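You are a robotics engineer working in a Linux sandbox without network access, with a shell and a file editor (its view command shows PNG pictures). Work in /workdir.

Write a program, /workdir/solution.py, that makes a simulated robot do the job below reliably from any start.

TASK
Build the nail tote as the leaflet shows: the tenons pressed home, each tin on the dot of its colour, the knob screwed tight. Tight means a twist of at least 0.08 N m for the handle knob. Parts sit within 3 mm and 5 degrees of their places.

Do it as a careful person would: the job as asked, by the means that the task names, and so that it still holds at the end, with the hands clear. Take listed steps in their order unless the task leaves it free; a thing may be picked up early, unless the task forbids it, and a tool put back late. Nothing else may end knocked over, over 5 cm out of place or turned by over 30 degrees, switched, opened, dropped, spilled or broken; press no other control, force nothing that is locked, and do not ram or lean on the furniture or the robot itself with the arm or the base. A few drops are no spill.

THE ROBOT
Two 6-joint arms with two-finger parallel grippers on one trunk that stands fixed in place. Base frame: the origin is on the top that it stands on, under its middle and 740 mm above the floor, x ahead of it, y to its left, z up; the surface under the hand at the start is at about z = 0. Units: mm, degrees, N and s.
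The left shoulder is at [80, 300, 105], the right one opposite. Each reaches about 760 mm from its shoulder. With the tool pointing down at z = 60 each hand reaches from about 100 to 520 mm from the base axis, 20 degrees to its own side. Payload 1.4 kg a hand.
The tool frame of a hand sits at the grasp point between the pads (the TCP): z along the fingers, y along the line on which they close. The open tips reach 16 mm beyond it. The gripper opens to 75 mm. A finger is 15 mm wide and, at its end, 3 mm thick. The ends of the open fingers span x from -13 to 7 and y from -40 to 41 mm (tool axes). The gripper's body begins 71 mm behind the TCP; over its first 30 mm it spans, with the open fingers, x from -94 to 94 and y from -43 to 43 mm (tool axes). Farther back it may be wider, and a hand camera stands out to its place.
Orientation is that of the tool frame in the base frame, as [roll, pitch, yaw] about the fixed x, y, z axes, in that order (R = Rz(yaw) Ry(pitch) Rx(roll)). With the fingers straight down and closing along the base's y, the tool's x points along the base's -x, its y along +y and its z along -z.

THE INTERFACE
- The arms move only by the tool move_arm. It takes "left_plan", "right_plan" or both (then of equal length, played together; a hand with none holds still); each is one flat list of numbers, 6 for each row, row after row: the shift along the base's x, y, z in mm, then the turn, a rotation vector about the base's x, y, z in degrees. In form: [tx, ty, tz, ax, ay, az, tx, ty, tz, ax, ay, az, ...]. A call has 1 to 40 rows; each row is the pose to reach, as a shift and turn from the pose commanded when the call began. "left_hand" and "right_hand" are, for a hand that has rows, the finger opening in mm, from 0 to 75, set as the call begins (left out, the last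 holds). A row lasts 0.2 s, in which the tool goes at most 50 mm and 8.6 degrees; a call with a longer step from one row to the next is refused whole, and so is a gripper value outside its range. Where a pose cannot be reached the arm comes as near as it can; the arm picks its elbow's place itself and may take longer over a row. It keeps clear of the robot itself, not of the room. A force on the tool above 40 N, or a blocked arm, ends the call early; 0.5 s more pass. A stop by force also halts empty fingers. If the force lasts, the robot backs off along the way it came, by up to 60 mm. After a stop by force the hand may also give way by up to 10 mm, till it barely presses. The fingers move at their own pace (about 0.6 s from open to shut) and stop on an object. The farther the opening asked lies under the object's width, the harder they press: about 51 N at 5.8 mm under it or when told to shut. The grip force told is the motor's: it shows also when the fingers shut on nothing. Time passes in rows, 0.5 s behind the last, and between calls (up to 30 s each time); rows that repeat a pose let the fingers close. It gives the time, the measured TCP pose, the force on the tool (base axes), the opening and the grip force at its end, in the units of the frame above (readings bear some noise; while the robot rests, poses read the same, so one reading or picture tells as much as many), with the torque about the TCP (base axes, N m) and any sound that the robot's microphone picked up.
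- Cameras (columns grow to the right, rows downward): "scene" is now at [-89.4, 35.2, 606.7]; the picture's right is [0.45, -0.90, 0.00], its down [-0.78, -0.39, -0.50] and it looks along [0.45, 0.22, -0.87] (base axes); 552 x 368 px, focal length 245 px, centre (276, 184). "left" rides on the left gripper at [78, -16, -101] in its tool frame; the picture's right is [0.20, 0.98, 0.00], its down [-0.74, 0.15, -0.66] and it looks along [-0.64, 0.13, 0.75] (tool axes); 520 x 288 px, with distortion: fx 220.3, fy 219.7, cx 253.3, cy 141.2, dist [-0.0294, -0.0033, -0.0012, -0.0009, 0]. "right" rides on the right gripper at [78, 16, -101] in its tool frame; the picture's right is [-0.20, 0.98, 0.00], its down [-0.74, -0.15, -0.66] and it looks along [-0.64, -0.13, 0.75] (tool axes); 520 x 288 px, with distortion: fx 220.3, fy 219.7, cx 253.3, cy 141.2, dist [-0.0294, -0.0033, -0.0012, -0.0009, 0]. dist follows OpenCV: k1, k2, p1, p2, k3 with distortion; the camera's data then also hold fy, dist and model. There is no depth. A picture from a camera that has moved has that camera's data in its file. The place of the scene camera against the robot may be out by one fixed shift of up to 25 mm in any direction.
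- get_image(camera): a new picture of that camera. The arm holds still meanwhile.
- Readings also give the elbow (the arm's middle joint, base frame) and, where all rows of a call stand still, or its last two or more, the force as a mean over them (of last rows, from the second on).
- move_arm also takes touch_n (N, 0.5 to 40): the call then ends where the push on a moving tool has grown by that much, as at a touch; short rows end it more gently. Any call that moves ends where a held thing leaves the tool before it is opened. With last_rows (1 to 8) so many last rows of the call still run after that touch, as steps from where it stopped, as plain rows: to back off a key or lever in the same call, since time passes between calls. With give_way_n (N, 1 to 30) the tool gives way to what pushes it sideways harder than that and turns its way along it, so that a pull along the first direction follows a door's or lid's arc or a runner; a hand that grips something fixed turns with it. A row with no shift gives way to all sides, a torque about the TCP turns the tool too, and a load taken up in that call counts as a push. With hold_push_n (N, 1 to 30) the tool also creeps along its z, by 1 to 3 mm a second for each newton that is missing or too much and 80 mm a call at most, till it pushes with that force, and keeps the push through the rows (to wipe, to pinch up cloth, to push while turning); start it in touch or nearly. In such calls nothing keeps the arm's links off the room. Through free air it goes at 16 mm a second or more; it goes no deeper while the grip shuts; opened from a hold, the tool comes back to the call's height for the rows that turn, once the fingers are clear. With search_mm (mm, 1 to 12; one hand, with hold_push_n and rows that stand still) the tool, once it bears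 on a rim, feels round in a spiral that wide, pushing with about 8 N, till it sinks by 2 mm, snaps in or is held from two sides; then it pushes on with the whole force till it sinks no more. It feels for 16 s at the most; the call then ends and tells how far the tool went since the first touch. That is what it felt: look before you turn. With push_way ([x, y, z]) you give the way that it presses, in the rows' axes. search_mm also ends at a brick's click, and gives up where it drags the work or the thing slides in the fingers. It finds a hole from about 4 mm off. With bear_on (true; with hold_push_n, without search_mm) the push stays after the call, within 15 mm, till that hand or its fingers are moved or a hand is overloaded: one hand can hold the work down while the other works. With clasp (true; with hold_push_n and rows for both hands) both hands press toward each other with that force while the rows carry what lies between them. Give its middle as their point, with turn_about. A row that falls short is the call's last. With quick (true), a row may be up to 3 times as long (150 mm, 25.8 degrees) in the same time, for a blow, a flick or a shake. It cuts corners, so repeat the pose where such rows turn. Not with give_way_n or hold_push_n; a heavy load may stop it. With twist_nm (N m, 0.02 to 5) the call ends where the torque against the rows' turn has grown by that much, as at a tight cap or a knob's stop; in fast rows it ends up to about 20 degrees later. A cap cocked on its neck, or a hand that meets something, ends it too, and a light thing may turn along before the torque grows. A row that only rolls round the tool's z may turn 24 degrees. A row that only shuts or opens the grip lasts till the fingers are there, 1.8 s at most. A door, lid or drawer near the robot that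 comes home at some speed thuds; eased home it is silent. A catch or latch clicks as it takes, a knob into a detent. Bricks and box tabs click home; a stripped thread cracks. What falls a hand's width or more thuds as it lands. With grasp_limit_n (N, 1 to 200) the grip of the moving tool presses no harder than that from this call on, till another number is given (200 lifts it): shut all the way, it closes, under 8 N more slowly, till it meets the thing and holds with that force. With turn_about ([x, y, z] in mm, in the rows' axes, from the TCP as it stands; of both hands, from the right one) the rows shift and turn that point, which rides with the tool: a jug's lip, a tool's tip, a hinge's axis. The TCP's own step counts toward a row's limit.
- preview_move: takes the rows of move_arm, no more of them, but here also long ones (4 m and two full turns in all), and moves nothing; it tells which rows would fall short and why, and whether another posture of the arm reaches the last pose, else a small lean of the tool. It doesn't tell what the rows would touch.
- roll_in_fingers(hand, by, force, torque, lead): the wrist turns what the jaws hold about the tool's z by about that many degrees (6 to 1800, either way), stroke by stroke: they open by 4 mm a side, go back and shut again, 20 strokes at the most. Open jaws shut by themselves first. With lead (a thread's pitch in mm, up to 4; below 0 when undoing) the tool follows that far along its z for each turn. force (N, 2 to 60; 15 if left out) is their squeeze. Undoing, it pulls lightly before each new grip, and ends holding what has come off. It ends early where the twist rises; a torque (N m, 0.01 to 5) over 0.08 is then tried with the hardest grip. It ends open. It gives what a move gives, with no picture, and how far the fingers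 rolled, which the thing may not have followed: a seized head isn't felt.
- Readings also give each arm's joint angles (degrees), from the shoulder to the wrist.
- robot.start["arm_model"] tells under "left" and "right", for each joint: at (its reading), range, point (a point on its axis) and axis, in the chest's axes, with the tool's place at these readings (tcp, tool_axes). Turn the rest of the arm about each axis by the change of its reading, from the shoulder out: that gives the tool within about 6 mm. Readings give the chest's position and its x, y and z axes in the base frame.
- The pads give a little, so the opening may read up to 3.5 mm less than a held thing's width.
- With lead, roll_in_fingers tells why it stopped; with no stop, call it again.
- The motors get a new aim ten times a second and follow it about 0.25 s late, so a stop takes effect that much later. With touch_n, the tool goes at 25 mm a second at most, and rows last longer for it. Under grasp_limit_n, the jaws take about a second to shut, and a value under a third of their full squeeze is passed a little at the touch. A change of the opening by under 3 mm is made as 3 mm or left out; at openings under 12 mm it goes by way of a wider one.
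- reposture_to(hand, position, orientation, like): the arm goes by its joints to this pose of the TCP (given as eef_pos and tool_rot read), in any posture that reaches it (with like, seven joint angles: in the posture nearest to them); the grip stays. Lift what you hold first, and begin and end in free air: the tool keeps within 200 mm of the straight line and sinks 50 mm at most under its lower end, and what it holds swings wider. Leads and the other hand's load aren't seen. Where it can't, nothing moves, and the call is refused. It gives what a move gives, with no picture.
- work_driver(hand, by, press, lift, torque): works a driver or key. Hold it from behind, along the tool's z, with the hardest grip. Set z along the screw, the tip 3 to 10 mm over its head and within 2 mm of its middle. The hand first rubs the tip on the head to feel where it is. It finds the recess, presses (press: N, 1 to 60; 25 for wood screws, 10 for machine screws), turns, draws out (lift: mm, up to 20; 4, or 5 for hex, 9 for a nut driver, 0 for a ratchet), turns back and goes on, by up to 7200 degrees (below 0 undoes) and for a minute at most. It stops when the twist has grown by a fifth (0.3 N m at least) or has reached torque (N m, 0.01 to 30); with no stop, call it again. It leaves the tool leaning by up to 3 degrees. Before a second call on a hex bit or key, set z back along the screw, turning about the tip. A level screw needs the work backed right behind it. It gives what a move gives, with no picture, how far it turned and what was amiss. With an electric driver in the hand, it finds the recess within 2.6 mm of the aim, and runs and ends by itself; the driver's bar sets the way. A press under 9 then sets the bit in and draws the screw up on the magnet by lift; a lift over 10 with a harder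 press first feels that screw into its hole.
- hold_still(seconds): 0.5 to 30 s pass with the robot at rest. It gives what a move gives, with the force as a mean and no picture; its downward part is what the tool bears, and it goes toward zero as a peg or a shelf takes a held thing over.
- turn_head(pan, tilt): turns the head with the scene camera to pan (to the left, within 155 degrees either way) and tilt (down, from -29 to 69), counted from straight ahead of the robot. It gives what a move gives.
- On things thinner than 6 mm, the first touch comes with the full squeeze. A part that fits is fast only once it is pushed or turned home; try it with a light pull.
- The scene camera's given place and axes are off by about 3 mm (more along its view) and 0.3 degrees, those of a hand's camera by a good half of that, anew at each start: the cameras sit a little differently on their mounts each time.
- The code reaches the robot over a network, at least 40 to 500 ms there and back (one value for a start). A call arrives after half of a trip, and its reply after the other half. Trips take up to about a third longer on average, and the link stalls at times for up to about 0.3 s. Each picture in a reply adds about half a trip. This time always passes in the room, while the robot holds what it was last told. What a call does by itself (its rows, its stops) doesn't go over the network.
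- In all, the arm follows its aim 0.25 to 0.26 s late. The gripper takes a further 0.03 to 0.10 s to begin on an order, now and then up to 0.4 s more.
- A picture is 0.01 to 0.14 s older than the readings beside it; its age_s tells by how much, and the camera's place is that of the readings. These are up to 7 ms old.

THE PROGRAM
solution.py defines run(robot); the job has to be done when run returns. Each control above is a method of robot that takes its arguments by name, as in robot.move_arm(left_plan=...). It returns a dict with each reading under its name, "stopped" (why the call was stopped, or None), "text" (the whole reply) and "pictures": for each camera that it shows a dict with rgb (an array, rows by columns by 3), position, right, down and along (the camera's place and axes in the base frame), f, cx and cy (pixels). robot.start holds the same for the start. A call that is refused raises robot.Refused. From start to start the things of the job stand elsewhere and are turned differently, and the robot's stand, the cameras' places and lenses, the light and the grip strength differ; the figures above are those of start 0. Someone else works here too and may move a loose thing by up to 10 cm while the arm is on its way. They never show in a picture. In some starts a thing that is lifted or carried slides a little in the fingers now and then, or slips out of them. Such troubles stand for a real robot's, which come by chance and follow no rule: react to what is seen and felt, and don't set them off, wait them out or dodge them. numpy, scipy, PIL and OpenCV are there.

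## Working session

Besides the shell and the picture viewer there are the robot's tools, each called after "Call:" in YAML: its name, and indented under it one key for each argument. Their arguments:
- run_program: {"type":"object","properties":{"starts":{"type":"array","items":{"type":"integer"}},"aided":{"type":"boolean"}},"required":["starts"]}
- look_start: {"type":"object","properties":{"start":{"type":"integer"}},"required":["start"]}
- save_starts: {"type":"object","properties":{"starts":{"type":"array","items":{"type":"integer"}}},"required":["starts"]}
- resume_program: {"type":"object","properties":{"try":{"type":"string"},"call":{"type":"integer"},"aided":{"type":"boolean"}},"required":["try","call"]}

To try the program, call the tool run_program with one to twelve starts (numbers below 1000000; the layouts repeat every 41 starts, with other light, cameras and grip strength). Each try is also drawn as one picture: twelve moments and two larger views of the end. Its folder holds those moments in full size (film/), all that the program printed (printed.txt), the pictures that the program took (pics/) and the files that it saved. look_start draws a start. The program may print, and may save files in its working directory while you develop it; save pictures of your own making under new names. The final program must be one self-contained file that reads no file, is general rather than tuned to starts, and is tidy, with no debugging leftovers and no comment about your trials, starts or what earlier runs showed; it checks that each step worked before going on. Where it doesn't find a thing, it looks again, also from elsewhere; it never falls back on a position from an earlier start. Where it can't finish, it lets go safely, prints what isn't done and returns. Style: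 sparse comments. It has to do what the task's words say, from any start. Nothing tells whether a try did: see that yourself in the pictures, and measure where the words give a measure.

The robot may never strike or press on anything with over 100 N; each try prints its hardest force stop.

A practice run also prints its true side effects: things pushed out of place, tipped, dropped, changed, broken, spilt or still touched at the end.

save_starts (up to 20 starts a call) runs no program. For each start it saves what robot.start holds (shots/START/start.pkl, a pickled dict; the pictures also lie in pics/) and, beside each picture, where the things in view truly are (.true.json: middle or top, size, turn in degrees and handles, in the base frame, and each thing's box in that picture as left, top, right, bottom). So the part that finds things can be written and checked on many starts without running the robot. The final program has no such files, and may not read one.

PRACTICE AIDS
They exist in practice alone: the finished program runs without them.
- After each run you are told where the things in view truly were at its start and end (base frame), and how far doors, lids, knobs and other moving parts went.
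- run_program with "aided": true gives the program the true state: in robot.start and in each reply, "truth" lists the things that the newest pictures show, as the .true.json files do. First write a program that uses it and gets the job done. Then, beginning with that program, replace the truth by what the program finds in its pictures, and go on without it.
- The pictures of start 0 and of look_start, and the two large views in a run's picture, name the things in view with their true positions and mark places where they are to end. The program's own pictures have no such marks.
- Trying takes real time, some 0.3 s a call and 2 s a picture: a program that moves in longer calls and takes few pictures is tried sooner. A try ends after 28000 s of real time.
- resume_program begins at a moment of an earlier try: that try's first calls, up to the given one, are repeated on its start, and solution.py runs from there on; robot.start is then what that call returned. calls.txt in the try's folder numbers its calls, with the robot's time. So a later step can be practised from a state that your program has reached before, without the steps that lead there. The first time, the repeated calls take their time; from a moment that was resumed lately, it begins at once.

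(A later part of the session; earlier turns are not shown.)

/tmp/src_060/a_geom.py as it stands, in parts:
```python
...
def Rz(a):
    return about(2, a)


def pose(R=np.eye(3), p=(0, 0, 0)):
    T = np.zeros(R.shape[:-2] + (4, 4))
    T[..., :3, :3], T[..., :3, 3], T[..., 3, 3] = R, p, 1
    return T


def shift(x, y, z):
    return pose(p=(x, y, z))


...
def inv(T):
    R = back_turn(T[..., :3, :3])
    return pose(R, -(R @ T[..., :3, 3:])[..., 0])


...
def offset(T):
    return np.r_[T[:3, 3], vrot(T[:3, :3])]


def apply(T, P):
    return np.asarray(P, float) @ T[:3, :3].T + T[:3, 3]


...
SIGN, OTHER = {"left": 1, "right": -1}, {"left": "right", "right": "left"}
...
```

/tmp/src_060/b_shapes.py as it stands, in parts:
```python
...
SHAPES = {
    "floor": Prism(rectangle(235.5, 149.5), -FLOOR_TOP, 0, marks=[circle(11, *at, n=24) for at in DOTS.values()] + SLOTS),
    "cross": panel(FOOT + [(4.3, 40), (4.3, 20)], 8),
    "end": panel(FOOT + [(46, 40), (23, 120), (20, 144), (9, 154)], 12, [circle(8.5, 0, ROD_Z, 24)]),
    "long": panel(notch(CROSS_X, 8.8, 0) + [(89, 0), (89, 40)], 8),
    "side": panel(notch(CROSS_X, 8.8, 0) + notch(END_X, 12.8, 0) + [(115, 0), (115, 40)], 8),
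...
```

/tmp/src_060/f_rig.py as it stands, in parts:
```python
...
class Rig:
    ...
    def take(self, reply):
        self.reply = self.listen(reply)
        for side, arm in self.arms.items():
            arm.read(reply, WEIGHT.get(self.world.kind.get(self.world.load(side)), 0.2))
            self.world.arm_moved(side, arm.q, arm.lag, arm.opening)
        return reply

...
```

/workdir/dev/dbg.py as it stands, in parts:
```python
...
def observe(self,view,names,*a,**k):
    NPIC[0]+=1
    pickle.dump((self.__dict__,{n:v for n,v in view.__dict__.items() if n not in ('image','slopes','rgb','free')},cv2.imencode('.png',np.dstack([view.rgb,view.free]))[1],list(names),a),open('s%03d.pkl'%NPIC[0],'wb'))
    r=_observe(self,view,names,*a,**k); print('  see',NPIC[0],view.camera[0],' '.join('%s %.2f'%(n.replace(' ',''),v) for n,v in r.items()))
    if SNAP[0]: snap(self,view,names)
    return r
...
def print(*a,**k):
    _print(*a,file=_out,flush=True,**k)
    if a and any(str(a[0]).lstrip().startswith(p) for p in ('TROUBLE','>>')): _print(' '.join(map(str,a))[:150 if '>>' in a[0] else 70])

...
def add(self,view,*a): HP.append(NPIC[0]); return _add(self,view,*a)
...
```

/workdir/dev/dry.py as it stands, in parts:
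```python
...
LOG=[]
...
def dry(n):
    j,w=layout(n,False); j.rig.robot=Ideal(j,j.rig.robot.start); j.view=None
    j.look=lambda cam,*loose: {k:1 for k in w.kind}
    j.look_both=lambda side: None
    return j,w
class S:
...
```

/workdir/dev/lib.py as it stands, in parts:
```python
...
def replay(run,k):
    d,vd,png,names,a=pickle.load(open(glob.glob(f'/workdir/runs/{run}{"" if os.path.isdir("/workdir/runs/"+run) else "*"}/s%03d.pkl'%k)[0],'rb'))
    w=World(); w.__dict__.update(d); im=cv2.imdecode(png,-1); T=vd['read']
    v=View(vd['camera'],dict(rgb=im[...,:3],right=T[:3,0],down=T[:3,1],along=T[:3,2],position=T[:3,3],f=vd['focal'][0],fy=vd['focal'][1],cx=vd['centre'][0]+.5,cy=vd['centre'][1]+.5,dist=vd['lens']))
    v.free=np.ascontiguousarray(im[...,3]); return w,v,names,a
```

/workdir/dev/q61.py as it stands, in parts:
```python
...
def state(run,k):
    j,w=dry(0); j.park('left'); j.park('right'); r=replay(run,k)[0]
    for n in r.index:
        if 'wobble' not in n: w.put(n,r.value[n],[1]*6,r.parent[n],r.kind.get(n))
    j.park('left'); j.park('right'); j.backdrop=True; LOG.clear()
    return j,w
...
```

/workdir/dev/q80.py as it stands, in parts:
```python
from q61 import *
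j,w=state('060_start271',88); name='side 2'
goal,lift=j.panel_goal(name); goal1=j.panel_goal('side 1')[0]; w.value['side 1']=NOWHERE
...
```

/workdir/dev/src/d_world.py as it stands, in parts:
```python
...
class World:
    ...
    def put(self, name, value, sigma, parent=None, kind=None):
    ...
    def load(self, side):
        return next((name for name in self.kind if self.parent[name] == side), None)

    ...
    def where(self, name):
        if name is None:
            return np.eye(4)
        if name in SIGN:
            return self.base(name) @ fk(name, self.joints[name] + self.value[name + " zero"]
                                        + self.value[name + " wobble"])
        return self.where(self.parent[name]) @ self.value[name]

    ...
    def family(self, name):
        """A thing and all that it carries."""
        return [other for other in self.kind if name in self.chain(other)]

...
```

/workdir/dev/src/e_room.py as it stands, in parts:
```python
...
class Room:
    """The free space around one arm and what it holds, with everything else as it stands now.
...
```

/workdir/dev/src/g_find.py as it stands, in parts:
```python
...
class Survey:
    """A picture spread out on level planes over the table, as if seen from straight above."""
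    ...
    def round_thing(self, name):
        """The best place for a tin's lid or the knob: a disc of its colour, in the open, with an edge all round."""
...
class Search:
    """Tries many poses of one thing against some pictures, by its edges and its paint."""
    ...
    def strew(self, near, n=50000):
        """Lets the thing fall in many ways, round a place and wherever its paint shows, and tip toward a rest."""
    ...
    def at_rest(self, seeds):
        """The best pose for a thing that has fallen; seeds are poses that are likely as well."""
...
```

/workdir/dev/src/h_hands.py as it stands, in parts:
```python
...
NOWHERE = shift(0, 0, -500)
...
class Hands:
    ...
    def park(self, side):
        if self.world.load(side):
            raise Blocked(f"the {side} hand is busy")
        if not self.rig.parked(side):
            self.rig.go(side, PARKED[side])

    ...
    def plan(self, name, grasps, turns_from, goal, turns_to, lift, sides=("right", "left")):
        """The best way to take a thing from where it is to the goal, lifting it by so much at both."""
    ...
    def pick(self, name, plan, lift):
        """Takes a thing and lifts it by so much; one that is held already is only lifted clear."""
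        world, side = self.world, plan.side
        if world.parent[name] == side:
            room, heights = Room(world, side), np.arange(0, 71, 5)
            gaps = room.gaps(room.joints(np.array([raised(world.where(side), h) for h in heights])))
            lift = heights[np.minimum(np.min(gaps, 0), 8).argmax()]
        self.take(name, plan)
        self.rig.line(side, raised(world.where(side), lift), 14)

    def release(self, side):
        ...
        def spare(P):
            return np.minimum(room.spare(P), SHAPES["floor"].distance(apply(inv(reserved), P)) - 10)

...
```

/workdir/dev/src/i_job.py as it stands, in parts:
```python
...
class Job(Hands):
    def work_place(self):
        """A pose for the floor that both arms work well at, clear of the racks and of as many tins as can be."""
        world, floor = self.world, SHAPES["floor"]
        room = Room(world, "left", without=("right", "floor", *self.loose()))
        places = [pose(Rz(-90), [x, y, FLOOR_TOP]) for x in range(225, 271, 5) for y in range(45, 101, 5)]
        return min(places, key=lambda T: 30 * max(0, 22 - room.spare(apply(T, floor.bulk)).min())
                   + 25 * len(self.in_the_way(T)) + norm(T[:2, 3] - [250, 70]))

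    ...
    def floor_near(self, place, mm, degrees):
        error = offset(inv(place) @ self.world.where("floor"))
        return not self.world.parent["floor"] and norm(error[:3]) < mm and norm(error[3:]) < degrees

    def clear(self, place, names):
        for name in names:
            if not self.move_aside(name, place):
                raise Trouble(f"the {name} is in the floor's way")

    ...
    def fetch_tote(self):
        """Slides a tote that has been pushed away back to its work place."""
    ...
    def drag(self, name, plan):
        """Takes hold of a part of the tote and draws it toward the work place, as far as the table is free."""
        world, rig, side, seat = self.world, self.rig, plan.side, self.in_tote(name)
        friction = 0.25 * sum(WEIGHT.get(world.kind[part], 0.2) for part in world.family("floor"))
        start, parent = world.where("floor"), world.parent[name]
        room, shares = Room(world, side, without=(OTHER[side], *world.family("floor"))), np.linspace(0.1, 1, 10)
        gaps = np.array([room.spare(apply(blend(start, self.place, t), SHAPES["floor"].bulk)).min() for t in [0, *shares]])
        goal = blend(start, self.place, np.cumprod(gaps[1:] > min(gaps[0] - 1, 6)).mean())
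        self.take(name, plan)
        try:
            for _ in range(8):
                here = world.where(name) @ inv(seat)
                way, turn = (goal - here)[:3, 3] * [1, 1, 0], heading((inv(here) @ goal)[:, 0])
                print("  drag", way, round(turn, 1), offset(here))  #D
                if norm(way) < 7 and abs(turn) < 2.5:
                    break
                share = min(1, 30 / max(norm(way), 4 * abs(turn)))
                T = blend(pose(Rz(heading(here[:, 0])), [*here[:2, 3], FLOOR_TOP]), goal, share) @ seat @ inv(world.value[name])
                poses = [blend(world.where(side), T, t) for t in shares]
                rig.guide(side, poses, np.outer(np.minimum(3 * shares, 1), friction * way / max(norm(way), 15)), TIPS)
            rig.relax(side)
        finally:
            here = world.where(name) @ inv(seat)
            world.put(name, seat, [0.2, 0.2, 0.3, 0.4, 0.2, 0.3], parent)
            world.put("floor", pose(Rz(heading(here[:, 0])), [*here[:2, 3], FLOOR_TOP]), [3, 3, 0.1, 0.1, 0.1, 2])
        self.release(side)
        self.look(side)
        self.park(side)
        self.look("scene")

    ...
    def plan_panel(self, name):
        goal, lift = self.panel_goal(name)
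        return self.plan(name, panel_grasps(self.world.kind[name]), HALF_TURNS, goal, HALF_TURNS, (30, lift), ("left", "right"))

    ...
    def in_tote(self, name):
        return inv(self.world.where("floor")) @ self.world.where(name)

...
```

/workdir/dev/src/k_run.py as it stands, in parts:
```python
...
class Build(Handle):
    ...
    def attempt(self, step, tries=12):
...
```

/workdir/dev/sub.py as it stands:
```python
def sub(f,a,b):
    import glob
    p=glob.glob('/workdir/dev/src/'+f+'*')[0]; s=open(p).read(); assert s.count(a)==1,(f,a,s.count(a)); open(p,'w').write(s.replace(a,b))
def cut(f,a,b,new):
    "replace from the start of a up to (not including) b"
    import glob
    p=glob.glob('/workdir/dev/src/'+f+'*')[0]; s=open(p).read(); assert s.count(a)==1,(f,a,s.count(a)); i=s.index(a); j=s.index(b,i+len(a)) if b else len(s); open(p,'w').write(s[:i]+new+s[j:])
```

```bash
cd /workdir/dev; export OMP_NUM_THREADS=1; cat > q81.py <<'E'
from q61 import *
j,w=state('060_start271',88)
for d in (0,1,2,3):
    w.daring=d; p=j.plan_panel('side 2'); print('271 daring',d,p.side,round(p.ease,1), offset(p.grasp.G) if p.grasp else None)
# displaced tote
rng=np.random.default_rng(0)
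for run,k in (('060_start302',20),('060_start302',40),('060_start302',70),('060_start302',100)):
  for trial in range(5):
    j,w=state(run,k)
    if any(w.load(s) for s in SIGN):
        for s in SIGN:
            if w.load(s): w.put(w.load(s),NOWHERE,np.zeros(6))
    j.place=j.work_place()
    for _ in range(200):
        a=rng.uniform(0,360); T=pose(Rz(-90+rng.uniform(-20,20)),j.place[:3,3]+Rz(a)@[rng.uniform(50,100),0,0])
        room=Room(w,'left',without=('right',*w.family('floor')))
        if room.spare(apply(T,SHAPES['floor'].bulk)).min()>3: break
    w.put('floor',T,[1]*6); LOG.clear(); t0=time.time(); e0=offset(inv(j.place)@T)
    try: j.fetch_tote(); msg=''
    except Exception as e: msg=repr(e)+str([(t.name,t.lineno) for t in traceback.extract_tb(e.__traceback__)][-3:])
    print(k,len(w.family('floor')),e0[[0,1,5]].round(),'->',offset(inv(j.place)@w.where('floor'))[[0,1,5]].round(),[l[:36] for l in LOG if 'fetch' in l],sum('drag' in l for l in LOG),msg,'%.0fs'%(time.time()-t0))
E
cat > q82.py <<'E'
from lib import *
import sys
w,v,names,_=replay('060_start70',140); name='yellow'; near=np.array([263,44,106.])
w.put(name,NOWHERE,np.zeros(6)); w.observe(v,[n for n in names if n!=name])
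for near in (near,np.array([250,-380,0.])):
    t0=time.time(); S=Search(w,name); S.add(v); S.strew(near); T,s=S.at_rest(np.array([shift(*near),Survey(w,v).round_thing(name)[0]]))
    print(v.camera,apply(T,S.shape.corners.mean(0)),s,T[2,2],time.time()-t0)
E
(timeout 500 python3 q81.py > /tmp/q81.txt 2>&1 & timeout 500 python3 q82.py; wait); cat /tmp/q81.txt
```

```text
scene [ 219.63 -392.92   32.99] 0.2156538365412899 -0.8370839128842448 6.74943208694458
scene [ 219.63 -391.51   33.81] 0.41079775682835595 -0.822543777817827 6.40687108039856
271 daring 0 left 0.8 [ -70.    0.   39.    0. -168.    0.]
271 daring 1 left 1.8 [ -70.    0.   39.    0. -168.    0.]
271 daring 2 left 2.8 [ -70.    0.   39.    0. -168.    0.]
271 daring 3 left 3.8 [ -70.    0.   39.    0. -168.    0.]
20 1 [-58. -26.  16.] -> [-58. -26.  16.] [] 0  0s
20 1 [-51.  25.  -1.] -> [-51.  25.  -1.] [] 0  0s
20 1 [-78.  11. -13.] -> [-78.  11. -13.] [] 0  0s
20 1 [-60.  47.   4.] -> [-60.  47.   4.] [] 0  0s
20 1 [-10.  64. -12.] -> [-10.  64. -12.] [] 0  0s
40 1 [-50.  30.  12.] -> [-0.  2.  1.] ['>> fetch by floor left 39.1 [-50.4  '] 3  0s
40 1 [-22. -86. -15.] -> [ 3.  4. -1.] ['>> fetch by floor left 39.1 [-21.68 '] 4  0s
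40 1 [ 52. -28. -18.] -> [-0. -0. -1.] ['>> fetch by floor left 39.1 [ 51.91 '] 4  0s
40 1 [ 46. -46.  -3.] -> [-1.  1. -0.] ['>> fetch by floor left 39.1 [ 45.96 '] 3  0s
40 1 [ 53. -50.  15.] -> [ 5. -5.  2.] ['>> fetch by floor left 39.1 [ 53.45 '] 3  0s
Traceback (most recent call last):
  File "/workdir/dev/q81.py", line 9, in <module>
    j,w=state(run,k)
        ~~~~~^^^^^^^
  File "/workdir/dev/q61.py", line 6, in state
    j.park('left'); j.park('right'); j.backdrop=True; LOG.clear()
    ~~~~~~^^^^^^^^
  File "all.py", line 1873, in park
lib.Blocked: the left hand is busy
```

```bash
cd /workdir/dev; export OMP_NUM_THREADS=1; grep -n "CK\|TROUBLE\|sought\|>>" ../runs/060_start302/log.txt | head -50; ls ../runs | grep 060_; grep "CK" ../runs/060_start148/log.txt
```

```text
1:== CK finding the parts call 0 pic 0 t 0.0
25:== CK floor call 18 pic 23 t 54.1
62:== CK cross 1 call 105 pic 39 t 217.8
79:== CK cross 2 call 144 pic 48 t 296.0
85:  sought tote 101.7 [165.2  18.9  14.   -0.    0.1 -92.1]
86:  TROUBLE the tote has been pushed 51 [('fit_panel', 2327), ('insert_panel', 2356), ('look_both', 1758), ('look', 1751)]
90:>> slid cross 2 20.0 54
91:  TROUBLE the cross 2 has slid in the fingers 54 [('fit_panel', 2327), ('insert_panel', 2356), ('look_both', 1769)]
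99:  TROUBLE the left arm would meet the robot 59 [('fit_panel', 2327), ('insert_panel', 2357), ('enter_tenon', 2395), ('guide', 1265)]
107:  TROUBLE the left arm would meet the robot 64 [('fit_panel', 2327), ('insert_panel', 2357), ('enter_tenon', 2395), ('guide', 1265)]
115:  TROUBLE the left arm would meet the robot 69 [('fit_panel', 2327), ('insert_panel', 2357), ('enter_tenon', 2395), ('guide', 1265)]
123:  TROUBLE the left arm would meet the robot 74 [('fit_panel', 2327), ('insert_panel', 2357), ('enter_tenon', 2395), ('guide', 1265)]
131:  TROUBLE the left arm would meet the robot 79 [('fit_panel', 2327), ('insert_panel', 2357), ('enter_tenon', 2395), ('guide', 1265)]
139:  TROUBLE the left arm would meet the robot 84 [('fit_panel', 2327), ('insert_panel', 2357), ('enter_tenon', 2395), ('guide', 1265)]
147:  TROUBLE the left arm would meet the robot 89 [('fit_panel', 2327), ('insert_panel', 2357), ('enter_tenon', 2395), ('guide', 1265)]
155:  TROUBLE the left arm would meet the robot 94 [('fit_panel', 2327), ('insert_panel', 2357), ('enter_tenon', 2395), ('guide', 1265)]
163:  TROUBLE the left arm would meet the robot 99 [('fit_panel', 2327), ('insert_panel', 2357), ('enter_tenon', 2395), ('guide', 1265)]
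171:  TROUBLE the left arm would meet the robot 104 [('fit_panel', 2327), ('insert_panel', 2357), ('enter_tenon', 2395), ('guide', 1265)]
179:>> verdict lon 334.4 sid 323.3 sid 353.0 red 217.4 yel 296.4 blu 230.3 whi 145.4 bla 174.2 ora 207.9 rod 559.6 cro 0.4 cro 176.3 end 434.8 end 475.3 kno 358.7
060_start101
060_start271
060_start302
060_start64
060_start65
060_start67
060_start68
060_start69
060_start70
060_start86
060_start93
060_start95grep: ../runs/060_start148/log.txt: No such file or directory
```

```bash
cd /workdir/dev; export OMP_NUM_THREADS=1; grep "CK" ../runs/060_start101/log.txt | awk '{printf "%s; ",$0}' | cut -c1-900; cat > q81.py <<'E'
from dry import *
def state(run,k):
    j,w=dry(0); j.park('left'); j.park('right'); r=replay(run,k)[0]
    for n in r.index:
        if 'wobble' not in n: w.put(n,r.value[n],[1]*6,r.parent[n],r.kind.get(n))
    j.backdrop=True; LOG.clear()
    return j,w
def upto(n,tag):
    j,w=dry(n); j.park('left'); j.park('right')
    for t,step in list(j.steps())[1:]:
        if t==tag: return j,w,step
        j.attempt(step)
rng=np.random.default_rng(int(sys.argv[1]))
for n in map(int,sys.argv[1:]):
  j0,w0=dry(n); j0.park('left'); j0.park('right'); j0.backdrop=True
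  steps=list(j0.steps())[1:]
  for i,(tag,step) in enumerate(steps):
    if tag in ('cross 2','end 2','side 1','yellow tin','rod'):
      j,w=j0,w0
      j.park('left'); j.park('right')
      for _ in range(200):
        a=rng.uniform(0,360); T=pose(Rz(-90+rng.uniform(-20,20)),j.place[:3,3]+Rz(a)@[rng.uniform(50,100),0,0])
        room=Room(w,'left',without=('right',*w.family('floor')))
        if room.spare(apply(T,SHAPES['floor'].bulk)).min()>3: break
      w.put('floor',T,[1]*6); LOG.clear(); t0=time.time(); e0=offset(inv(j.place)@T)
      try: j.fetch_tote(); msg=''
      except Exception as e: msg=repr(e)+str([(t.name,t.lineno) for t in traceback.extract_tb(e.__traceback__)][-3:])
      print(n,tag,e0[[0,1,5]].round(),'->',offset(inv(j.place)@w.where('floor'))[[0,1,5]].round(),[l[:30] for l in LOG if 'fetch' in l],sum('drag' in l for l in LOG),msg,'%.0fs'%(time.time()-t0),flush=True)
    try: j0.attempt(step)
    except Exception as e: print('FAIL',tag,repr(e)); break
E
(timeout 500 python3 q81.py 1 2 4 > /tmp/q81.txt 2>&1 & timeout 500 python3 q81.py 15 16 17; wait); cat /tmp/q81.txt
```

```text
== CK finding the parts call 0 pic 0 t 0.0; == CK floor call 18 pic 23 t 46.3; == CK cross 1 call 39 pic 27 t 76.2; == CK cross 2 call 82 pic 36 t 146.0; == CK end 1 call 123 pic 45 t 215.2; == CK end 2 call 166 pic 54 t 282.5; == CK long call 203 pic 63 t 340.7; == CK side 1 call 240 pic 73 t 403.6; == CK side 2 call 268 pic 81 t 446.6; == CK white tin call 309 pic 91 t 515.8; == CK black tin call 338 pic 99 t 560.4; == CK orange tin call 370 pic 107 t 606.4; == CK red tin call 401 pic 116 t 657.3; == CK yellow tin call 434 pic 124 t 706.8; == CK blue tin call 480 pic 134 t 763.8; == CK tins on their dots call 508 pic 141 t 812.8; == CK rod call 517 pic 145 t 834.2; == CK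 knob call 638 pic 187 t 1075.9; == CK done call 787 pic 214 t 1428.9; 
15 cross 2 [ 63. -24.  13.] -> [ 3. -6.  1.] ['>> fetch by cross 1 left 40.0 '] 3  1s
15 end 2 [-16.  55.   3.] -> [-1. -5. -0.] ['>> fetch by cross 2 left 16.0 '] 3  1s
15 side 1 [ 71. -14.  -6.] -> [-4. -4. -1.] ['>> fetch by cross 1 left 16.0 '] 3  2s
15 yellow tin [14. 91. 11.] -> [-22. -21.  -1.] ['>> fetch by cross 2 left 12.2 '] 8  1s
15 rod [ 17. -48.  18.] -> [ 29. -21.   1.] ['>> fetch by end 1 right 19.9 ['] 8  1s
16 cross 2 [-54.  -3.   7.] -> [5. 3. 0.] ['>> fetch by cross 1 left 40.0 '] 3  1s
16 end 2 [-59.   1.  -6.] -> [5. 4. 0.] ['>> fetch by cross 1 left 37.3 '] 3  1s
16 side 1 [-52.  -3. -12.] -> [7. 3. 0.] ['>> fetch by cross 1 left 16.0 '] 8  1s
16 yellow tin [ 48.  66. -16.] -> [-11.   4. 110.] ['>> fetch by cross 2 right 16.0'] 8  2s
16 rod [-72. -52. -19.] -> [32. 13. -0.] ['>> fetch by end 1 left 14.4 [-'] 8  1s
17 cross 2 [-66.  21. -10.] -> [-0.  2. -1.] ['>> fetch by cross 1 left 40.0 '] 3  1s
17 end 2 [-61.  15.  -4.] -> [4. 2. 0.] ['>> fetch by cross 1 left 40.0 '] 3  1s
17 side 1 [-62.  19. -10.] -> [9. 2. 0.] ['>> fetch by cross 2 left 16.0 '] 8  1s
17 yellow tin [81. 44.  3.] -> [   9.    2. -113.] ['>> fetch by cross 2 left 16.0 '] 8  2s
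17 rod [ 66. -35.  15.] -> [-5.  3.  1.] ['>> fetch by end 1 right 21.1 ['] 3  1s
1 cross 2 [-18.  71.   1.] -> [-7.  6.  0.] ['>> fetch by cross 1 left 40.0 '] 3  1s
1 end 2 [-67.  50.  13.] -> [ 3. -2.  0.] ['>> fetch by cross 1 left 40.0 '] 4  1s
1 side 1 [-81. -12. -20.] -> [1. 1. 0.] ['>> fetch by cross 2 left 16.0 '] 4  1s
1 yellow tin [ 63. -12.  13.] -> [ -15.   -7. -102.] ['>> fetch by cross 2 left 16.0 '] 8  2s
1 rod [49. 63. -3.] -> [-24. -35.  -1.] ['>> fetch by end 2 left 23.1 [4'] 8  1s
2 cross 2 [-50. -33.   2.] -> [4. 7. 0.] ['>> fetch by cross 1 left 36.6 '] 3  1s
2 end 2 [-73. -31.  -7.] -> [ 2.  4. -1.] ['>> fetch by cross 1 left 30.2 '] 3  1s
2 side 1 [ 50. -20.   0.] -> [-5. -1. -0.] ['>> fetch by cross 1 left 16.0 '] 8  2s
2 yellow tin [ -4. -56. -11.] -> [  -6.   -0. -146.] ['>> fetch by cross 2 left 16.0 '] 8  2s
2 rod [  2. -65.  11.] -> [   5.   -9. -161.] ['>> fetch by end 1 right 10.4 ['] 8  1s
FAIL rod Blocked('the left arm cannot stand there')
4 cross 2 [ -3. -64.  19.] -> [ 1.  2. -0.] ['>> fetch by cross 1 left 35.3 '] 4  1s
4 end 2 [-24. -70.  -5.] -> [-3. -6. -0.] ['>> fetch by cross 1 left 37.5 '] 4  2s
4 side 1 [ 42. -88. -14.] -> [ 42. -88. -14.] ['>> fetch by cross 1 left 16.0 '] 1  2s
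4 yellow tin [-17.  57. -13.] -> [  1.  -3. 110.] ['>> fetch by cross 2 right 16.0'] 8  2s
4 rod [ 23. -95.  -2.] -> [ 23. -95.  -2.] ['>> fetch by end 2 left 1.6 [ 2'] 0 Blocked('the left arm cannot stand there')[('take', 2025), ('go', 1885), ('go', 1217)] 1s
FAIL rod Blocked('the left arm cannot stand there')
```

```bash
cd /workdir/dev; export OMP_NUM_THREADS=1; cat > _e.py <<'E'
from sub import *
sub('i_job',"world, rig, side, seat = self.world, self.rig, plan.side, self.in_tote(name)\n        friction","world, rig, side, seat = self.world, self.rig, plan.side, self.in_tote(name) @ plan.turn_from\n        friction")
sub('i_job',"""        self.take(name, plan)
        try:
            for _ in range(8):""","""        if self.floor_near(goal, 10, 3):
            return
        self.take(name, plan)
        try:
            for _ in range(8):""")
E
python3 _e.py; (timeout 500 python3 q81.py 1 2 4 > /tmp/q81.txt 2>&1 & timeout 500 python3 q81.py 15 16 17; wait); cat /tmp/q81.txt; cat src/f_rig.py
```

```text
15 cross 2 [ 63. -24.  13.] -> [ 3. -6.  1.] ['>> fetch by cross 1 left 40.0 '] 3  1s
15 end 2 [-16.  55.   3.] -> [-1. -5. -0.] ['>> fetch by cross 2 left 16.0 '] 3  1s
15 side 1 [ 71. -14.  -6.] -> [-4. -4. -1.] ['>> fetch by cross 1 left 16.0 '] 3  2s
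15 yellow tin [14. 91. 11.] -> [-22. -21.  -1.] ['>> fetch by cross 2 left 12.2 '] 8  1s
15 rod [ 17. -48.  18.] -> [ 29. -21.   1.] ['>> fetch by end 1 right 19.9 ['] 8  1s
16 cross 2 [-54.  -3.   7.] -> [5. 3. 0.] ['>> fetch by cross 1 left 40.0 '] 3  1s
16 end 2 [-59.   1.  -6.] -> [5. 4. 0.] ['>> fetch by cross 1 left 37.3 '] 3  1s
16 side 1 [-52.  -3. -12.] -> [7. 3. 0.] ['>> fetch by cross 1 left 16.0 '] 8  1s
16 yellow tin [ 48.  66. -16.] -> [-26.  -7.   2.] ['>> fetch by cross 2 right 16.0'] 8  2s
16 rod [-72. -52. -19.] -> [31. 14.  0.] ['>> fetch by end 1 left 14.4 [-'] 8  1s
17 cross 2 [-66.  21. -10.] -> [-0.  2. -1.] ['>> fetch by cross 1 left 40.0 '] 3  1s
17 end 2 [-61.  15.  -4.] -> [4. 2. 0.] ['>> fetch by cross 1 left 40.0 '] 3  1s
17 side 1 [-62.  19. -10.] -> [9. 2. 0.] ['>> fetch by cross 2 left 16.0 '] 8  1s
17 yellow tin [81. 44.  3.] -> [-27. -11.   1.] ['>> fetch by cross 2 left 16.0 '] 8  2s
17 rod [ 66. -35.  15.] -> [-4.  2.  1.] ['>> fetch by end 1 right 21.1 ['] 3  1s
1 cross 2 [-18.  71.   1.] -> [-7.  6.  0.] ['>> fetch by cross 1 left 40.0 '] 3  1s
1 end 2 [-67.  50.  13.] -> [ 3. -2.  0.] ['>> fetch by cross 1 left 40.0 '] 4  1s
1 side 1 [-81. -12. -20.] -> [1. 1. 0.] ['>> fetch by cross 2 left 16.0 '] 4  1s
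1 yellow tin [ 63. -12.  13.] -> [-30.  -9.   1.] ['>> fetch by cross 2 left 16.0 '] 8  2s
1 rod [49. 63. -3.] -> [-24. -34.  -1.] ['>> fetch by end 2 left 23.1 [4'] 8  1s
2 cross 2 [-50. -33.   2.] -> [4. 7. 0.] ['>> fetch by cross 1 left 36.6 '] 3  1s
2 end 2 [-73. -31.  -7.] -> [ 2.  4. -1.] ['>> fetch by cross 1 left 30.2 '] 3  1s
2 side 1 [ 50. -20.   0.] -> [-5. -1. -0.] ['>> fetch by cross 1 left 16.0 '] 8  2s
2 yellow tin [ -4. -56. -11.] -> [27. 14. -1.] ['>> fetch by cross 2 left 16.0 '] 8  2s
2 rod [  2. -65.  11.] -> [-4.  2.  1.] ['>> fetch by end 1 right 10.4 ['] 3  1s
4 cross 2 [ -3. -64.  19.] -> [ 1.  2. -0.] ['>> fetch by cross 1 left 35.3 '] 4  1s
4 end 2 [-24. -70.  -5.] -> [-3. -6. -0.] ['>> fetch by cross 1 left 37.5 '] 4  2s
4 side 1 [ 42. -88. -14.] -> [ 42. -88. -14.] ['>> fetch by cross 1 left 16.0 '] 0  1s
4 yellow tin [-17.  57. -13.] -> [-27.  -4.   2.] ['>> fetch by cross 2 right 16.0'] 8  2s
4 rod [ 23. -95.  -2.] -> [ 23. -95.  -2.] ['>> fetch by end 2 left 1.6 [ 2'] 0 Blocked('the left arm cannot stand there')[('take', 2025), ('go', 1885), ('go', 1217)] 1s
FAIL rod Blocked('the left arm cannot stand there')
# ---------------------------------------------------------------- moving the arms

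class Trouble(Exception):
    """A step did not work."""


class Blocked(Trouble):
    """An arm finds no free way."""


class Refusal(Blocked):
    """The robot keeps an arm from a posture."""

    def __init__(self, side, posture):
        super().__init__(f"the {side} arm would meet the robot")
        self.posture = posture


class Lost(Trouble):
    """A thing is not where it was thought to be."""

    def __init__(self, name):
        super().__init__(f"the {name} is not where it was")
        self.name = name


class Dropped(Lost):
    """A thing has left the fingers."""


class Arm:
    """One arm's readings and its command. The joints stick: each trails its command by a band that grows with load."""

    STIFFNESS = np.array([80, 80, 80, 10, 10, 10]) * 1000 * np.radians(1) ** 2

    def __init__(self, side):
        self.side, self.command, self.friction, self.trail = side, None, np.ones(6), []

    def read(self, reply, weight):
        roll, pitch, yaw = reply[self.side + "_tool_rot"]
        self.pose = pose(Rz(yaw) @ Ry(pitch) @ Rx(roll), reply[self.side + "_eef_pos"])
        self.q = ik(self.side, self.pose)
        self.opening = float(reply[self.side + "_gripper_width"])
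        self.force, self.torque = (np.array(reply[f"{self.side}_ft_{k}"], float) for k in ("force", "torque"))
        self.bias = weight * jacobian(self.side, self.q)[2] / self.STIFFNESS
        if self.command is None:
            self.command = self.pose

    @property
    def aim(self):
        return ik(self.side, self.command)

    @property
    def lag(self):
        return self.aim - self.q - self.bias

    def band(self, q):
        return self.friction * ([0.45, 0.32, 0.42, 0.83, 0.85, 0.95] + abs(burden(self.side, q)) * [0, 0.13, 0.13, 0.4, 0.5, 0])

    def lead(self, path):
        """Joint commands that draw the joints along this path in spite of their friction."""
        at, aim, out = self.q.copy(), self.aim, []
        for q in path:
            moves = abs(q - at) > 0.1
            aim = np.where(moves, q + self.bias + self.band(q) * np.sign(q - at), aim)
            at = np.where(moves, q, at)
            out.append(aim)
        return out

    def learn(self, way):
        """Adapts to the lag of the joints that have just been moving the given way."""
        miss = np.clip(self.lag * way / self.band(self.q) - 1, -0.6, 0.6) * abs(way)
        self.friction = np.clip(self.friction + 0.07 * miss, 0.6, 1.6)


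class Rig:
    """The robot as the job uses it: poses are true ones, as far as the filter knows them."""

    def __init__(self, robot):
        self.robot, self.world = robot, World()
        self.arms, self.yielding, self.anchored, self.snaps = {side: Arm(side) for side in SIGN}, False, False, 0
        self.take(robot.start)

    def take(self, reply):
        self.reply = self.listen(reply)
        for side, arm in self.arms.items():
            arm.read(reply, WEIGHT.get(self.world.kind.get(self.world.load(side)), 0.2))
            self.world.arm_moved(side, arm.q, arm.lag, arm.opening)
        return reply

    def listen(self, reply):
        self.snaps += "snap" in reply["text"]
        return reply

    def view(self, camera, picture=None, masked=True):
        view = View(camera, picture or self.listen(self.robot.get_image(camera=camera))["pictures"][camera])
        if camera in SIGN and camera not in self.world.mount:
            self.world.mount[camera] = inv(self.arms[camera].pose) @ view.read
        if masked:
            back = inv(self.world.eye(view))
            for side in SIGN:
                for hull in gripper_hulls(self.arms[side].opening):
                    view.mask(apply(back @ self.world.where(side), hull))
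                if side != camera:
                    for ball in Room.arm_balls(self.world, side):
                        if ball[3] > 10:
                            view.mask(apply(back, ball[:3]) + np.c_[circle(ball[3], n=10), np.zeros(10)])
        return view

    def send(self, side, aims, opening=None, exact=True, **options):
        """Plays joint commands as rows, 40 to a call; unless exact, they may fall short. Returns the last reply."""
        arm, poses = self.arms[side], []
        last = arm.command
        for q in aims:
            T = fk(side, np.clip(q, LIMITS[:, 0] + 0.7, LIMITS[:, 1] - 0.7))
            step = offset(inv(last) @ T)
            n = int(max(norm(step[:3]) / 46, norm(step[3:]) / 8)) + 1
            poses += [blend(last, T, (k + 1) / n) for k in range(n)]
            last = T
        while poses:
            n = next((k for k, T in enumerate(poses[:40]) if norm(vrot(T[:3, :3] @ arm.command[:3, :3].T)) > 150), 40)
            chunk, poses = self.vet(side, poses[:n]) if exact else poses[:n], poses[n:]
            hand = {} if opening is None else {side + "_hand": float(opening)}
            reply = self.take(self.robot.move_arm(**self.rows(side, chunk), **hand, **options))
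            arm.command, stop, short = chunk[-1], reply["stopped"], "out of reach" in reply["text"]
            if stop or short:
                self.anchor()
                chunk = chunk[:np.argmin([norm(offset(inv(T) @ arm.pose)) for T in chunk])]
            arm.trail = arm.trail[-100:] + chunk
            load = self.world.load(side)
            if load and arm.opening < 2.5:
                raise Dropped(load)
            if short and exact:
                raise Refusal(side, arm.q)
            if stop and "torque grew" not in stop:
                raise Trouble(stop)
        return reply

    def rows(self, side, poses):
        start = self.arms[side].command
        rows = [np.r_[T[:3, 3] - start[:3, 3], vrot(T[:3, :3] @ start[:3, :3].T)] for T in poses]
        return {side + "_plan": np.ravel(rows).tolist()}

    def vet(self, side, poses):
        """Checks rows that come near the robot itself. An idle other arm makes way for them."""
        gaps = Room(self.world, side).apart(ik(side, np.array(poses))).min(0)
        if gaps.min() > 25:
            return poses
        if gaps.min() < min(gaps[0], 6 - Room.BERTH) and self.make_way(side):
            return self.vet(side, poses)
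        rows, text = self.preview(side, poses)
        if not rows:
            return poses
        print("  !! preview", text[:200])  #D
        if rows[-1] == len(rows) < len(poses):
            step = offset(inv(self.arms[side].command) @ poses[len(rows)])
            if norm(step[:3]) < 49 and norm(step[3:]) < 8.5:
                return poses[len(rows):]
        if "other arm" in text and self.make_way(side):
            return self.vet(side, poses)
        raise Refusal(side, ik(side, poses[rows[0] - 1]))

    def preview(self, side, poses):
        """The numbers of the rows that would fall short, and the robot's words."""
        text = self.robot.preview_move(**self.rows(side, poses))["text"]
        short = re.search(r"fall short: row ([\d, ]+)", text)
        return [int(row) for row in re.findall(r"\d+", short[1] if short else "")], text

    def leeway(self, side, stages):
        """How far (15 mm at most) the robot lets the tool stray from the first stage, reached through the others."""
        Q = [self.reading_for(side, T) for T in stages[::-1]]
        poses = list(fk(side, np.r_[np.linspace(self.arms[side].aim, Q[0], 7)[1:], Q[1:]]))
        probes = [shift(*r * way) @ poses[-1] for r in range(3, 16, 3) for way in np.r_[-np.eye(3), np.eye(2, 3)]]
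        rows = [row - len(poses) - 1 for row in self.preview(side, poses + probes)[0] if row > 5]
        return min(rows, default=len(probes)) // 5 * 3

    def shun(self, side, q):
        """Keeps later plans off a refused posture, and off the place where it came nearest to the robot's body."""
        world, body = self.world, self.world.body[side]
        world.shunned[side].append(q)
        points, radii = Room.balls(side, np.eye(4), hand_balls(side, world.opening[side]), q)
        probes = points[:, None] + np.eye(4, 3, -1)
        gaps = np.minimum((norm(probes[:, :, None] - body[:, :3]) - body[:, 3]).min(-1), mount_gaps(probes))
        i = (gaps[:, 0] - radii).argmin()
        if gaps[i, 0] - radii[i] < 18:
            world.body[side] = np.r_[body, [[*(points[i] + unit(gaps[i, 0] - gaps[i, 1:]) * (radii[i] + 12)), 16]]]

    def make_way(self, side):
        other = OTHER[side]
        if self.yielding or self.busy(other) or self.parked(other):
            return False
        print("  make way", other)  #D
        self.yielding = True
        try:
            self.go(other, PARKED[other])
        finally:
            self.yielding = False
        return True

    def busy(self, side):
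        return self.reply[side + "_grip_force"] > 10 and self.arms[side].opening > 2.5

    def parked(self, side):
        return norm(self.miss(side, PARKED[side])) < 30

    def anchor(self):
        """Sets the commands of both arms afresh where they stand."""
        self.anchored = True
        for side, arm in self.arms.items():
            arm.command = arm.pose
            try:
                self.take(self.robot.reposture_to(hand=side, position=list(self.reply[side + "_eef_pos"]),
                                                  orientation=list(self.reply[side + "_tool_rot"]),
                                                  like=list(self.reply[side + "_joint angles"])))
            except self.robot.Refused:
                print("  !! anchor refused", side)  #D
                self.anchored = False

    def reading_for(self, side, T):
        arm, world = self.arms[side], self.world
        back = inv(world.base(side))
        q = arm.q + ik(side, back @ T) - ik(side, back @ world.where(side))
        return q - sag(side, q) + sag(side, arm.q)

    def follow(self, side, path, opening=None, **options):
        arm = self.arms[side]
        before = ([arm.q] + list(path))[max(0, len(path) - 3)]
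        try:
            reply = self.send(side, arm.lead(path), opening, **options)
        except Refusal as refusal:
            self.shun(side, refusal.posture)
            self.retrace(side)
            raise
        arm.learn(np.sign(path[-1] - before) * (abs(path[-1] - before) > 0.5))
        return reply

    @staticmethod
    def easing(rows):
        """Shares of the way, row by row, for a move that starts and ends gently."""
        n = int(np.ceil(rows)) + (2 if rows > 1 else 0)
        speed = np.minimum(np.minimum(np.arange(n) + 1, n - np.arange(n) - 0.5) / 2.2, 1)
        return np.cumsum(speed) / speed.sum()

    def line(self, side, T, pace=25.0, opening=None, **options):
        """Takes the tool to pose T, as far as the joints allow; the hand, or what it holds, goes straight."""
        load = self.world.load(side)
        held = self.world.value[load] if load else np.eye(4)
        start = self.world.where(side)
        step = offset(inv(start) @ T)
        shares = self.easing(max(norm(step[:3]) / pace, norm(step[3:]) / (pace / 5), 0.1))
        path = [self.reading_for(side, blend(start @ held, T @ held, t) @ inv(held)) for t in shares]
        path = list(itertools.takewhile(lambda q: abs(q - q.clip(*LIMITS.T)).max() < 5, path))
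        return self.follow(side, path or [self.arms[side].q], opening, **options)

    def go(self, side, T, opening=None, without=(), pace=36.0):
        """Takes the tool to pose T, round whatever is in the way."""
        width = max(opening or 0, self.arms[side].opening)
        room, alone = Room(self.world, side, width, without), Room(self.world, side, width, (OTHER[side], *without))
        start, goal = room.joints(self.world.where(side)), room.joints(T)
        if room.slack(goal) < 0 or room.gaps(goal[None])[2] < min(alone.gaps(goal[None])[:3].min(), 12):
            raise Blocked(f"the {side} arm cannot stand there")
        path, spare = room.route(start, goal)
        if spare < 0:
            raise Blocked(f"the {side} arm finds no way")
        tools = fk(side, path)
        steps = np.array([offset(inv(a) @ b) for a, b in zip(tools, tools[1:])])
        rows = np.r_[0, np.cumsum(np.maximum(norm(steps[:, :3]), 5.5 * norm(steps[:, 3:])) / pace + 1e-4)]
        timed = np.array([np.interp(self.easing(rows[-1]) * rows[-1], rows, q) for q in path.T]).T
        self.follow(side, [self.reading_for(side, room.base @ fk(side, q)) for q in timed], opening)
        if not self.anchored:
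            self.anchor()
        self.ensure_free(side)

    def retrace(self, side, rows=0):
        """Takes an arm back through its last commands, by so many rows and until it is clear of the robot's body."""
        arm = self.arms[side]
        room, way = Room(self.world, side), arm.trail[::-1]
        clear = [k for k, T in enumerate(way) if k >= rows and room.apart(ik(side, T))[0] > 12]
        if clear and clear[0]:
            print("  retrace", side, clear[0])  #D
            self.send(side, [ik(side, T) for T in way[:clear[0] + 1]], exact=False)
            arm.trail = way[clear[0]:][::-1]

    def ensure_free(self, side):
        """Backs off if an arm is held up where the air should be free."""
        arm = self.arms[side]
        if (abs(arm.lag) - arm.band(arm.q) > [2, 2, 2, 5, 5, 5]).any():
            self.world.shunned[side].append(arm.q)
            self.retrace(side, 6)
            raise Blocked(f"the {side} arm is held up")

    def lever(self, side, point):
        """The Jacobian for a point that rides with the tool."""
        arm = self.arms[side]
        J = jacobian(side, arm.q)
        J[:3] += np.radians(np.cross(J[3:].T, arm.pose[:3, :3] @ point)).T
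        return J

    def press(self, side, force, point=(0, 0, 0), rows=4):
        """Builds up a force at a point of the tool, by letting each joint's command run ahead."""
        arm = self.arms[side]
        lag = self.lever(side, point)[:3].T @ force / Arm.STIFFNESS
        goal = arm.q + arm.bias + lag + arm.band(arm.q) * np.tanh(lag)
        return self.send(side, [arm.aim + (goal - arm.aim) * min(1, (k + 1) / rows) for k in range(rows + 1)])

    def guide(self, side, poses, forces, point):
        """Takes the tool through poses, row by row, while a point of it pushes with the given forces."""
        J = self.lever(side, point)[:3]
        aims = self.arms[side].lead([self.reading_for(side, T) for T in poses])
        return self.send(side, [aim + J.T @ force / Arm.STIFFNESS for aim, force in zip(aims, forces)])

    def relax(self, side):
        arm = self.arms[side]
        self.send(side, [arm.aim + (arm.q + arm.bias - arm.aim) * t for t in (0.5, 1)])

    def miss(self, side, T, point=(0, 0, 0)):
        """How far a point of the tool, and the tool's turn, are from where they would be at pose T."""
        now = self.world.where(side)
        return np.r_[apply(T, point) - apply(now, point), vrot(T[:3, :3] @ now[:3, :3].T)]

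    def settle(self, side, T, within=0.7, point=(0, 0, 0), weights=(1, 1, 0.4, 1, 1, 1), tries=5):
        """Closes the last millimetre, with as few joints as will do."""
        arm, weights = self.arms[side], np.array(weights, float)
        for _ in range(tries):
            miss = self.miss(side, T, point) * weights
            if norm(miss) < within:
                return True
            J = self.lever(side, point) * weights[:, None]
            best = (np.inf, None)
            for free in itertools.product((False, True), repeat=6):
                free = np.array(free)
                step = np.zeros(6)
                step[free] = np.linalg.lstsq(J[:, free], miss, rcond=None)[0]
                cost = norm(J @ step - miss) ** 2 + (0.13 * norm(J.T[free])) @ (0.13 * norm(J.T[free]))
                best = min(best, (cost, step), key=lambda b: b[0])
            step, band = best[1], arm.band(arm.q)
            way = np.sign(step)
            lag = arm.lag * way
            ahead = np.where(lag > 0.3 * band, np.clip(lag, 0.7 * lag + 0.3 * band, 1.6 * band + 1.2), band)
            ahead += np.minimum(0.85 * abs(step), 3) + World.PLAY * (1 - np.tanh(3 * lag))
            try:
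                self.send(side, [np.where(step == 0, arm.aim, arm.q + arm.bias + way * ahead)] * 2)
            except Refusal:
                break
        return norm(self.miss(side, T, point) * weights) < within

    def grip(self, side, opening, **options):
        self.send(side, [self.arms[side].aim] * 4, opening, **options)
        return self.arms[side].opening
```

```bash
cd /workdir/dev; export OMP_NUM_THREADS=1; python3 - <<'E'
import json,glob
for n in (0,1,2):
    f=glob.glob(f'/workdir/shots/{n}/pics/*scene.true.json')[0]; T=json.load(open(f)); T=T if isinstance(T,list) else T.get('things',T)
    print(n,[t['centre'] for t in T if t['name']=='tote floor'])
E
grep -l "sought tote" ../runs/05*/log.txt ../runs/060*/log.txt | while read f; do echo $f $(grep -m2 -B12 "TROUBLE the tote has been" $f | grep CK | tail -1); done; sed -n '/def pushes/,/^    def [a-z]*(.*$/p;' src/d_world.py | head -40; sed -n '/def weigh/,/def pushes/p' src/d_world.py | head -40
```

```text
0 [[210.0, 120.0, 7.0]]
1 [[322.0, 139.0, 7.0]]
2 [[207.0, 190.0, 7.0]]
../runs/055_start46/log.txt
../runs/055_start60/log.txt
../runs/060_start101/log.txt
../runs/060_start302/log.txt == CK cross 2 call 144 pic 48 t 296.0
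../runs/060_start86/log.txt
    def pushes(self, view, name):
        """The few poses on the table, round a thing's own, at which its edges and those it carries match best."""
        start, found = self.value[name], []
        steps = np.array([[x, y, 0] for x in range(-120, 121, 5) for y in range(-120, 121, 5)], float)
        for yaw in range(-70, 71, 5):
            self.value[name] = start @ pose(Rz(yaw))
            outlines = self.outlines(view, self.family(name)).values()
            if outlines:
                P, ahead, weight = (np.concatenate([getattr(o, k) for o in outlines]) for k in ("points", "ahead", "weight"))
                i = np.searchsorted(np.cumsum(weight), np.linspace(0, weight.sum() - 0.01, 300))
                normal = unit(view.pixel(ahead[i]) - view.pixel(P[i]))[:, ::-1] * [-1, 1]
                match = view.edginess(view.pixel(P[i] + (steps @ self.eye(view)[:3, :3])[:, None]), normal, 1.0).mean(1)
                found.append((match.max(), shift(*steps[match.argmax()]) @ self.value[name]))
        self.value[name] = start
        return [T for _, T in sorted(found, key=lambda f: -f[0])[:5]]

    def unsettle(self, name, size):
    def weigh(self, name, poses, views):
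        """Tries other poses for a thing on some views and takes one that fits far better. Returns how far it went."""
        start, parent, best = self.where(name), self.parent[name], (-np.inf, None)
        for T in [start, *poses]:
            trial, score = copy.deepcopy(self), 10 * (T is start)
            trial.put(name, inv(self.where(parent)) @ T, np.zeros(6), parent)
            trial.unsettle(name, 3.0)
            for view in views:
                seen = trial.outlines(view, self.family(name))
                if seen:
                    fit = EdgeFit(trial, view, seen)
                    score += fit.score - 0.25 * fit.weight.sum()
                    trial.accept(fit, 0.3)
            best = max(best, (score, self if T is start else trial), key=lambda b: b[0])
        self.value, self.P = best[1].value, best[1].P
        return self.distance(name, start)

    def distance(self, name, T):
        """How far any corner of a thing is from where it would be at pose T."""
        corners = SHAPES[self.kind[name]].corners
        return norm(apply(T, corners) - apply(self.where(name), corners)).max()

    def pushes(self, view, name):
```

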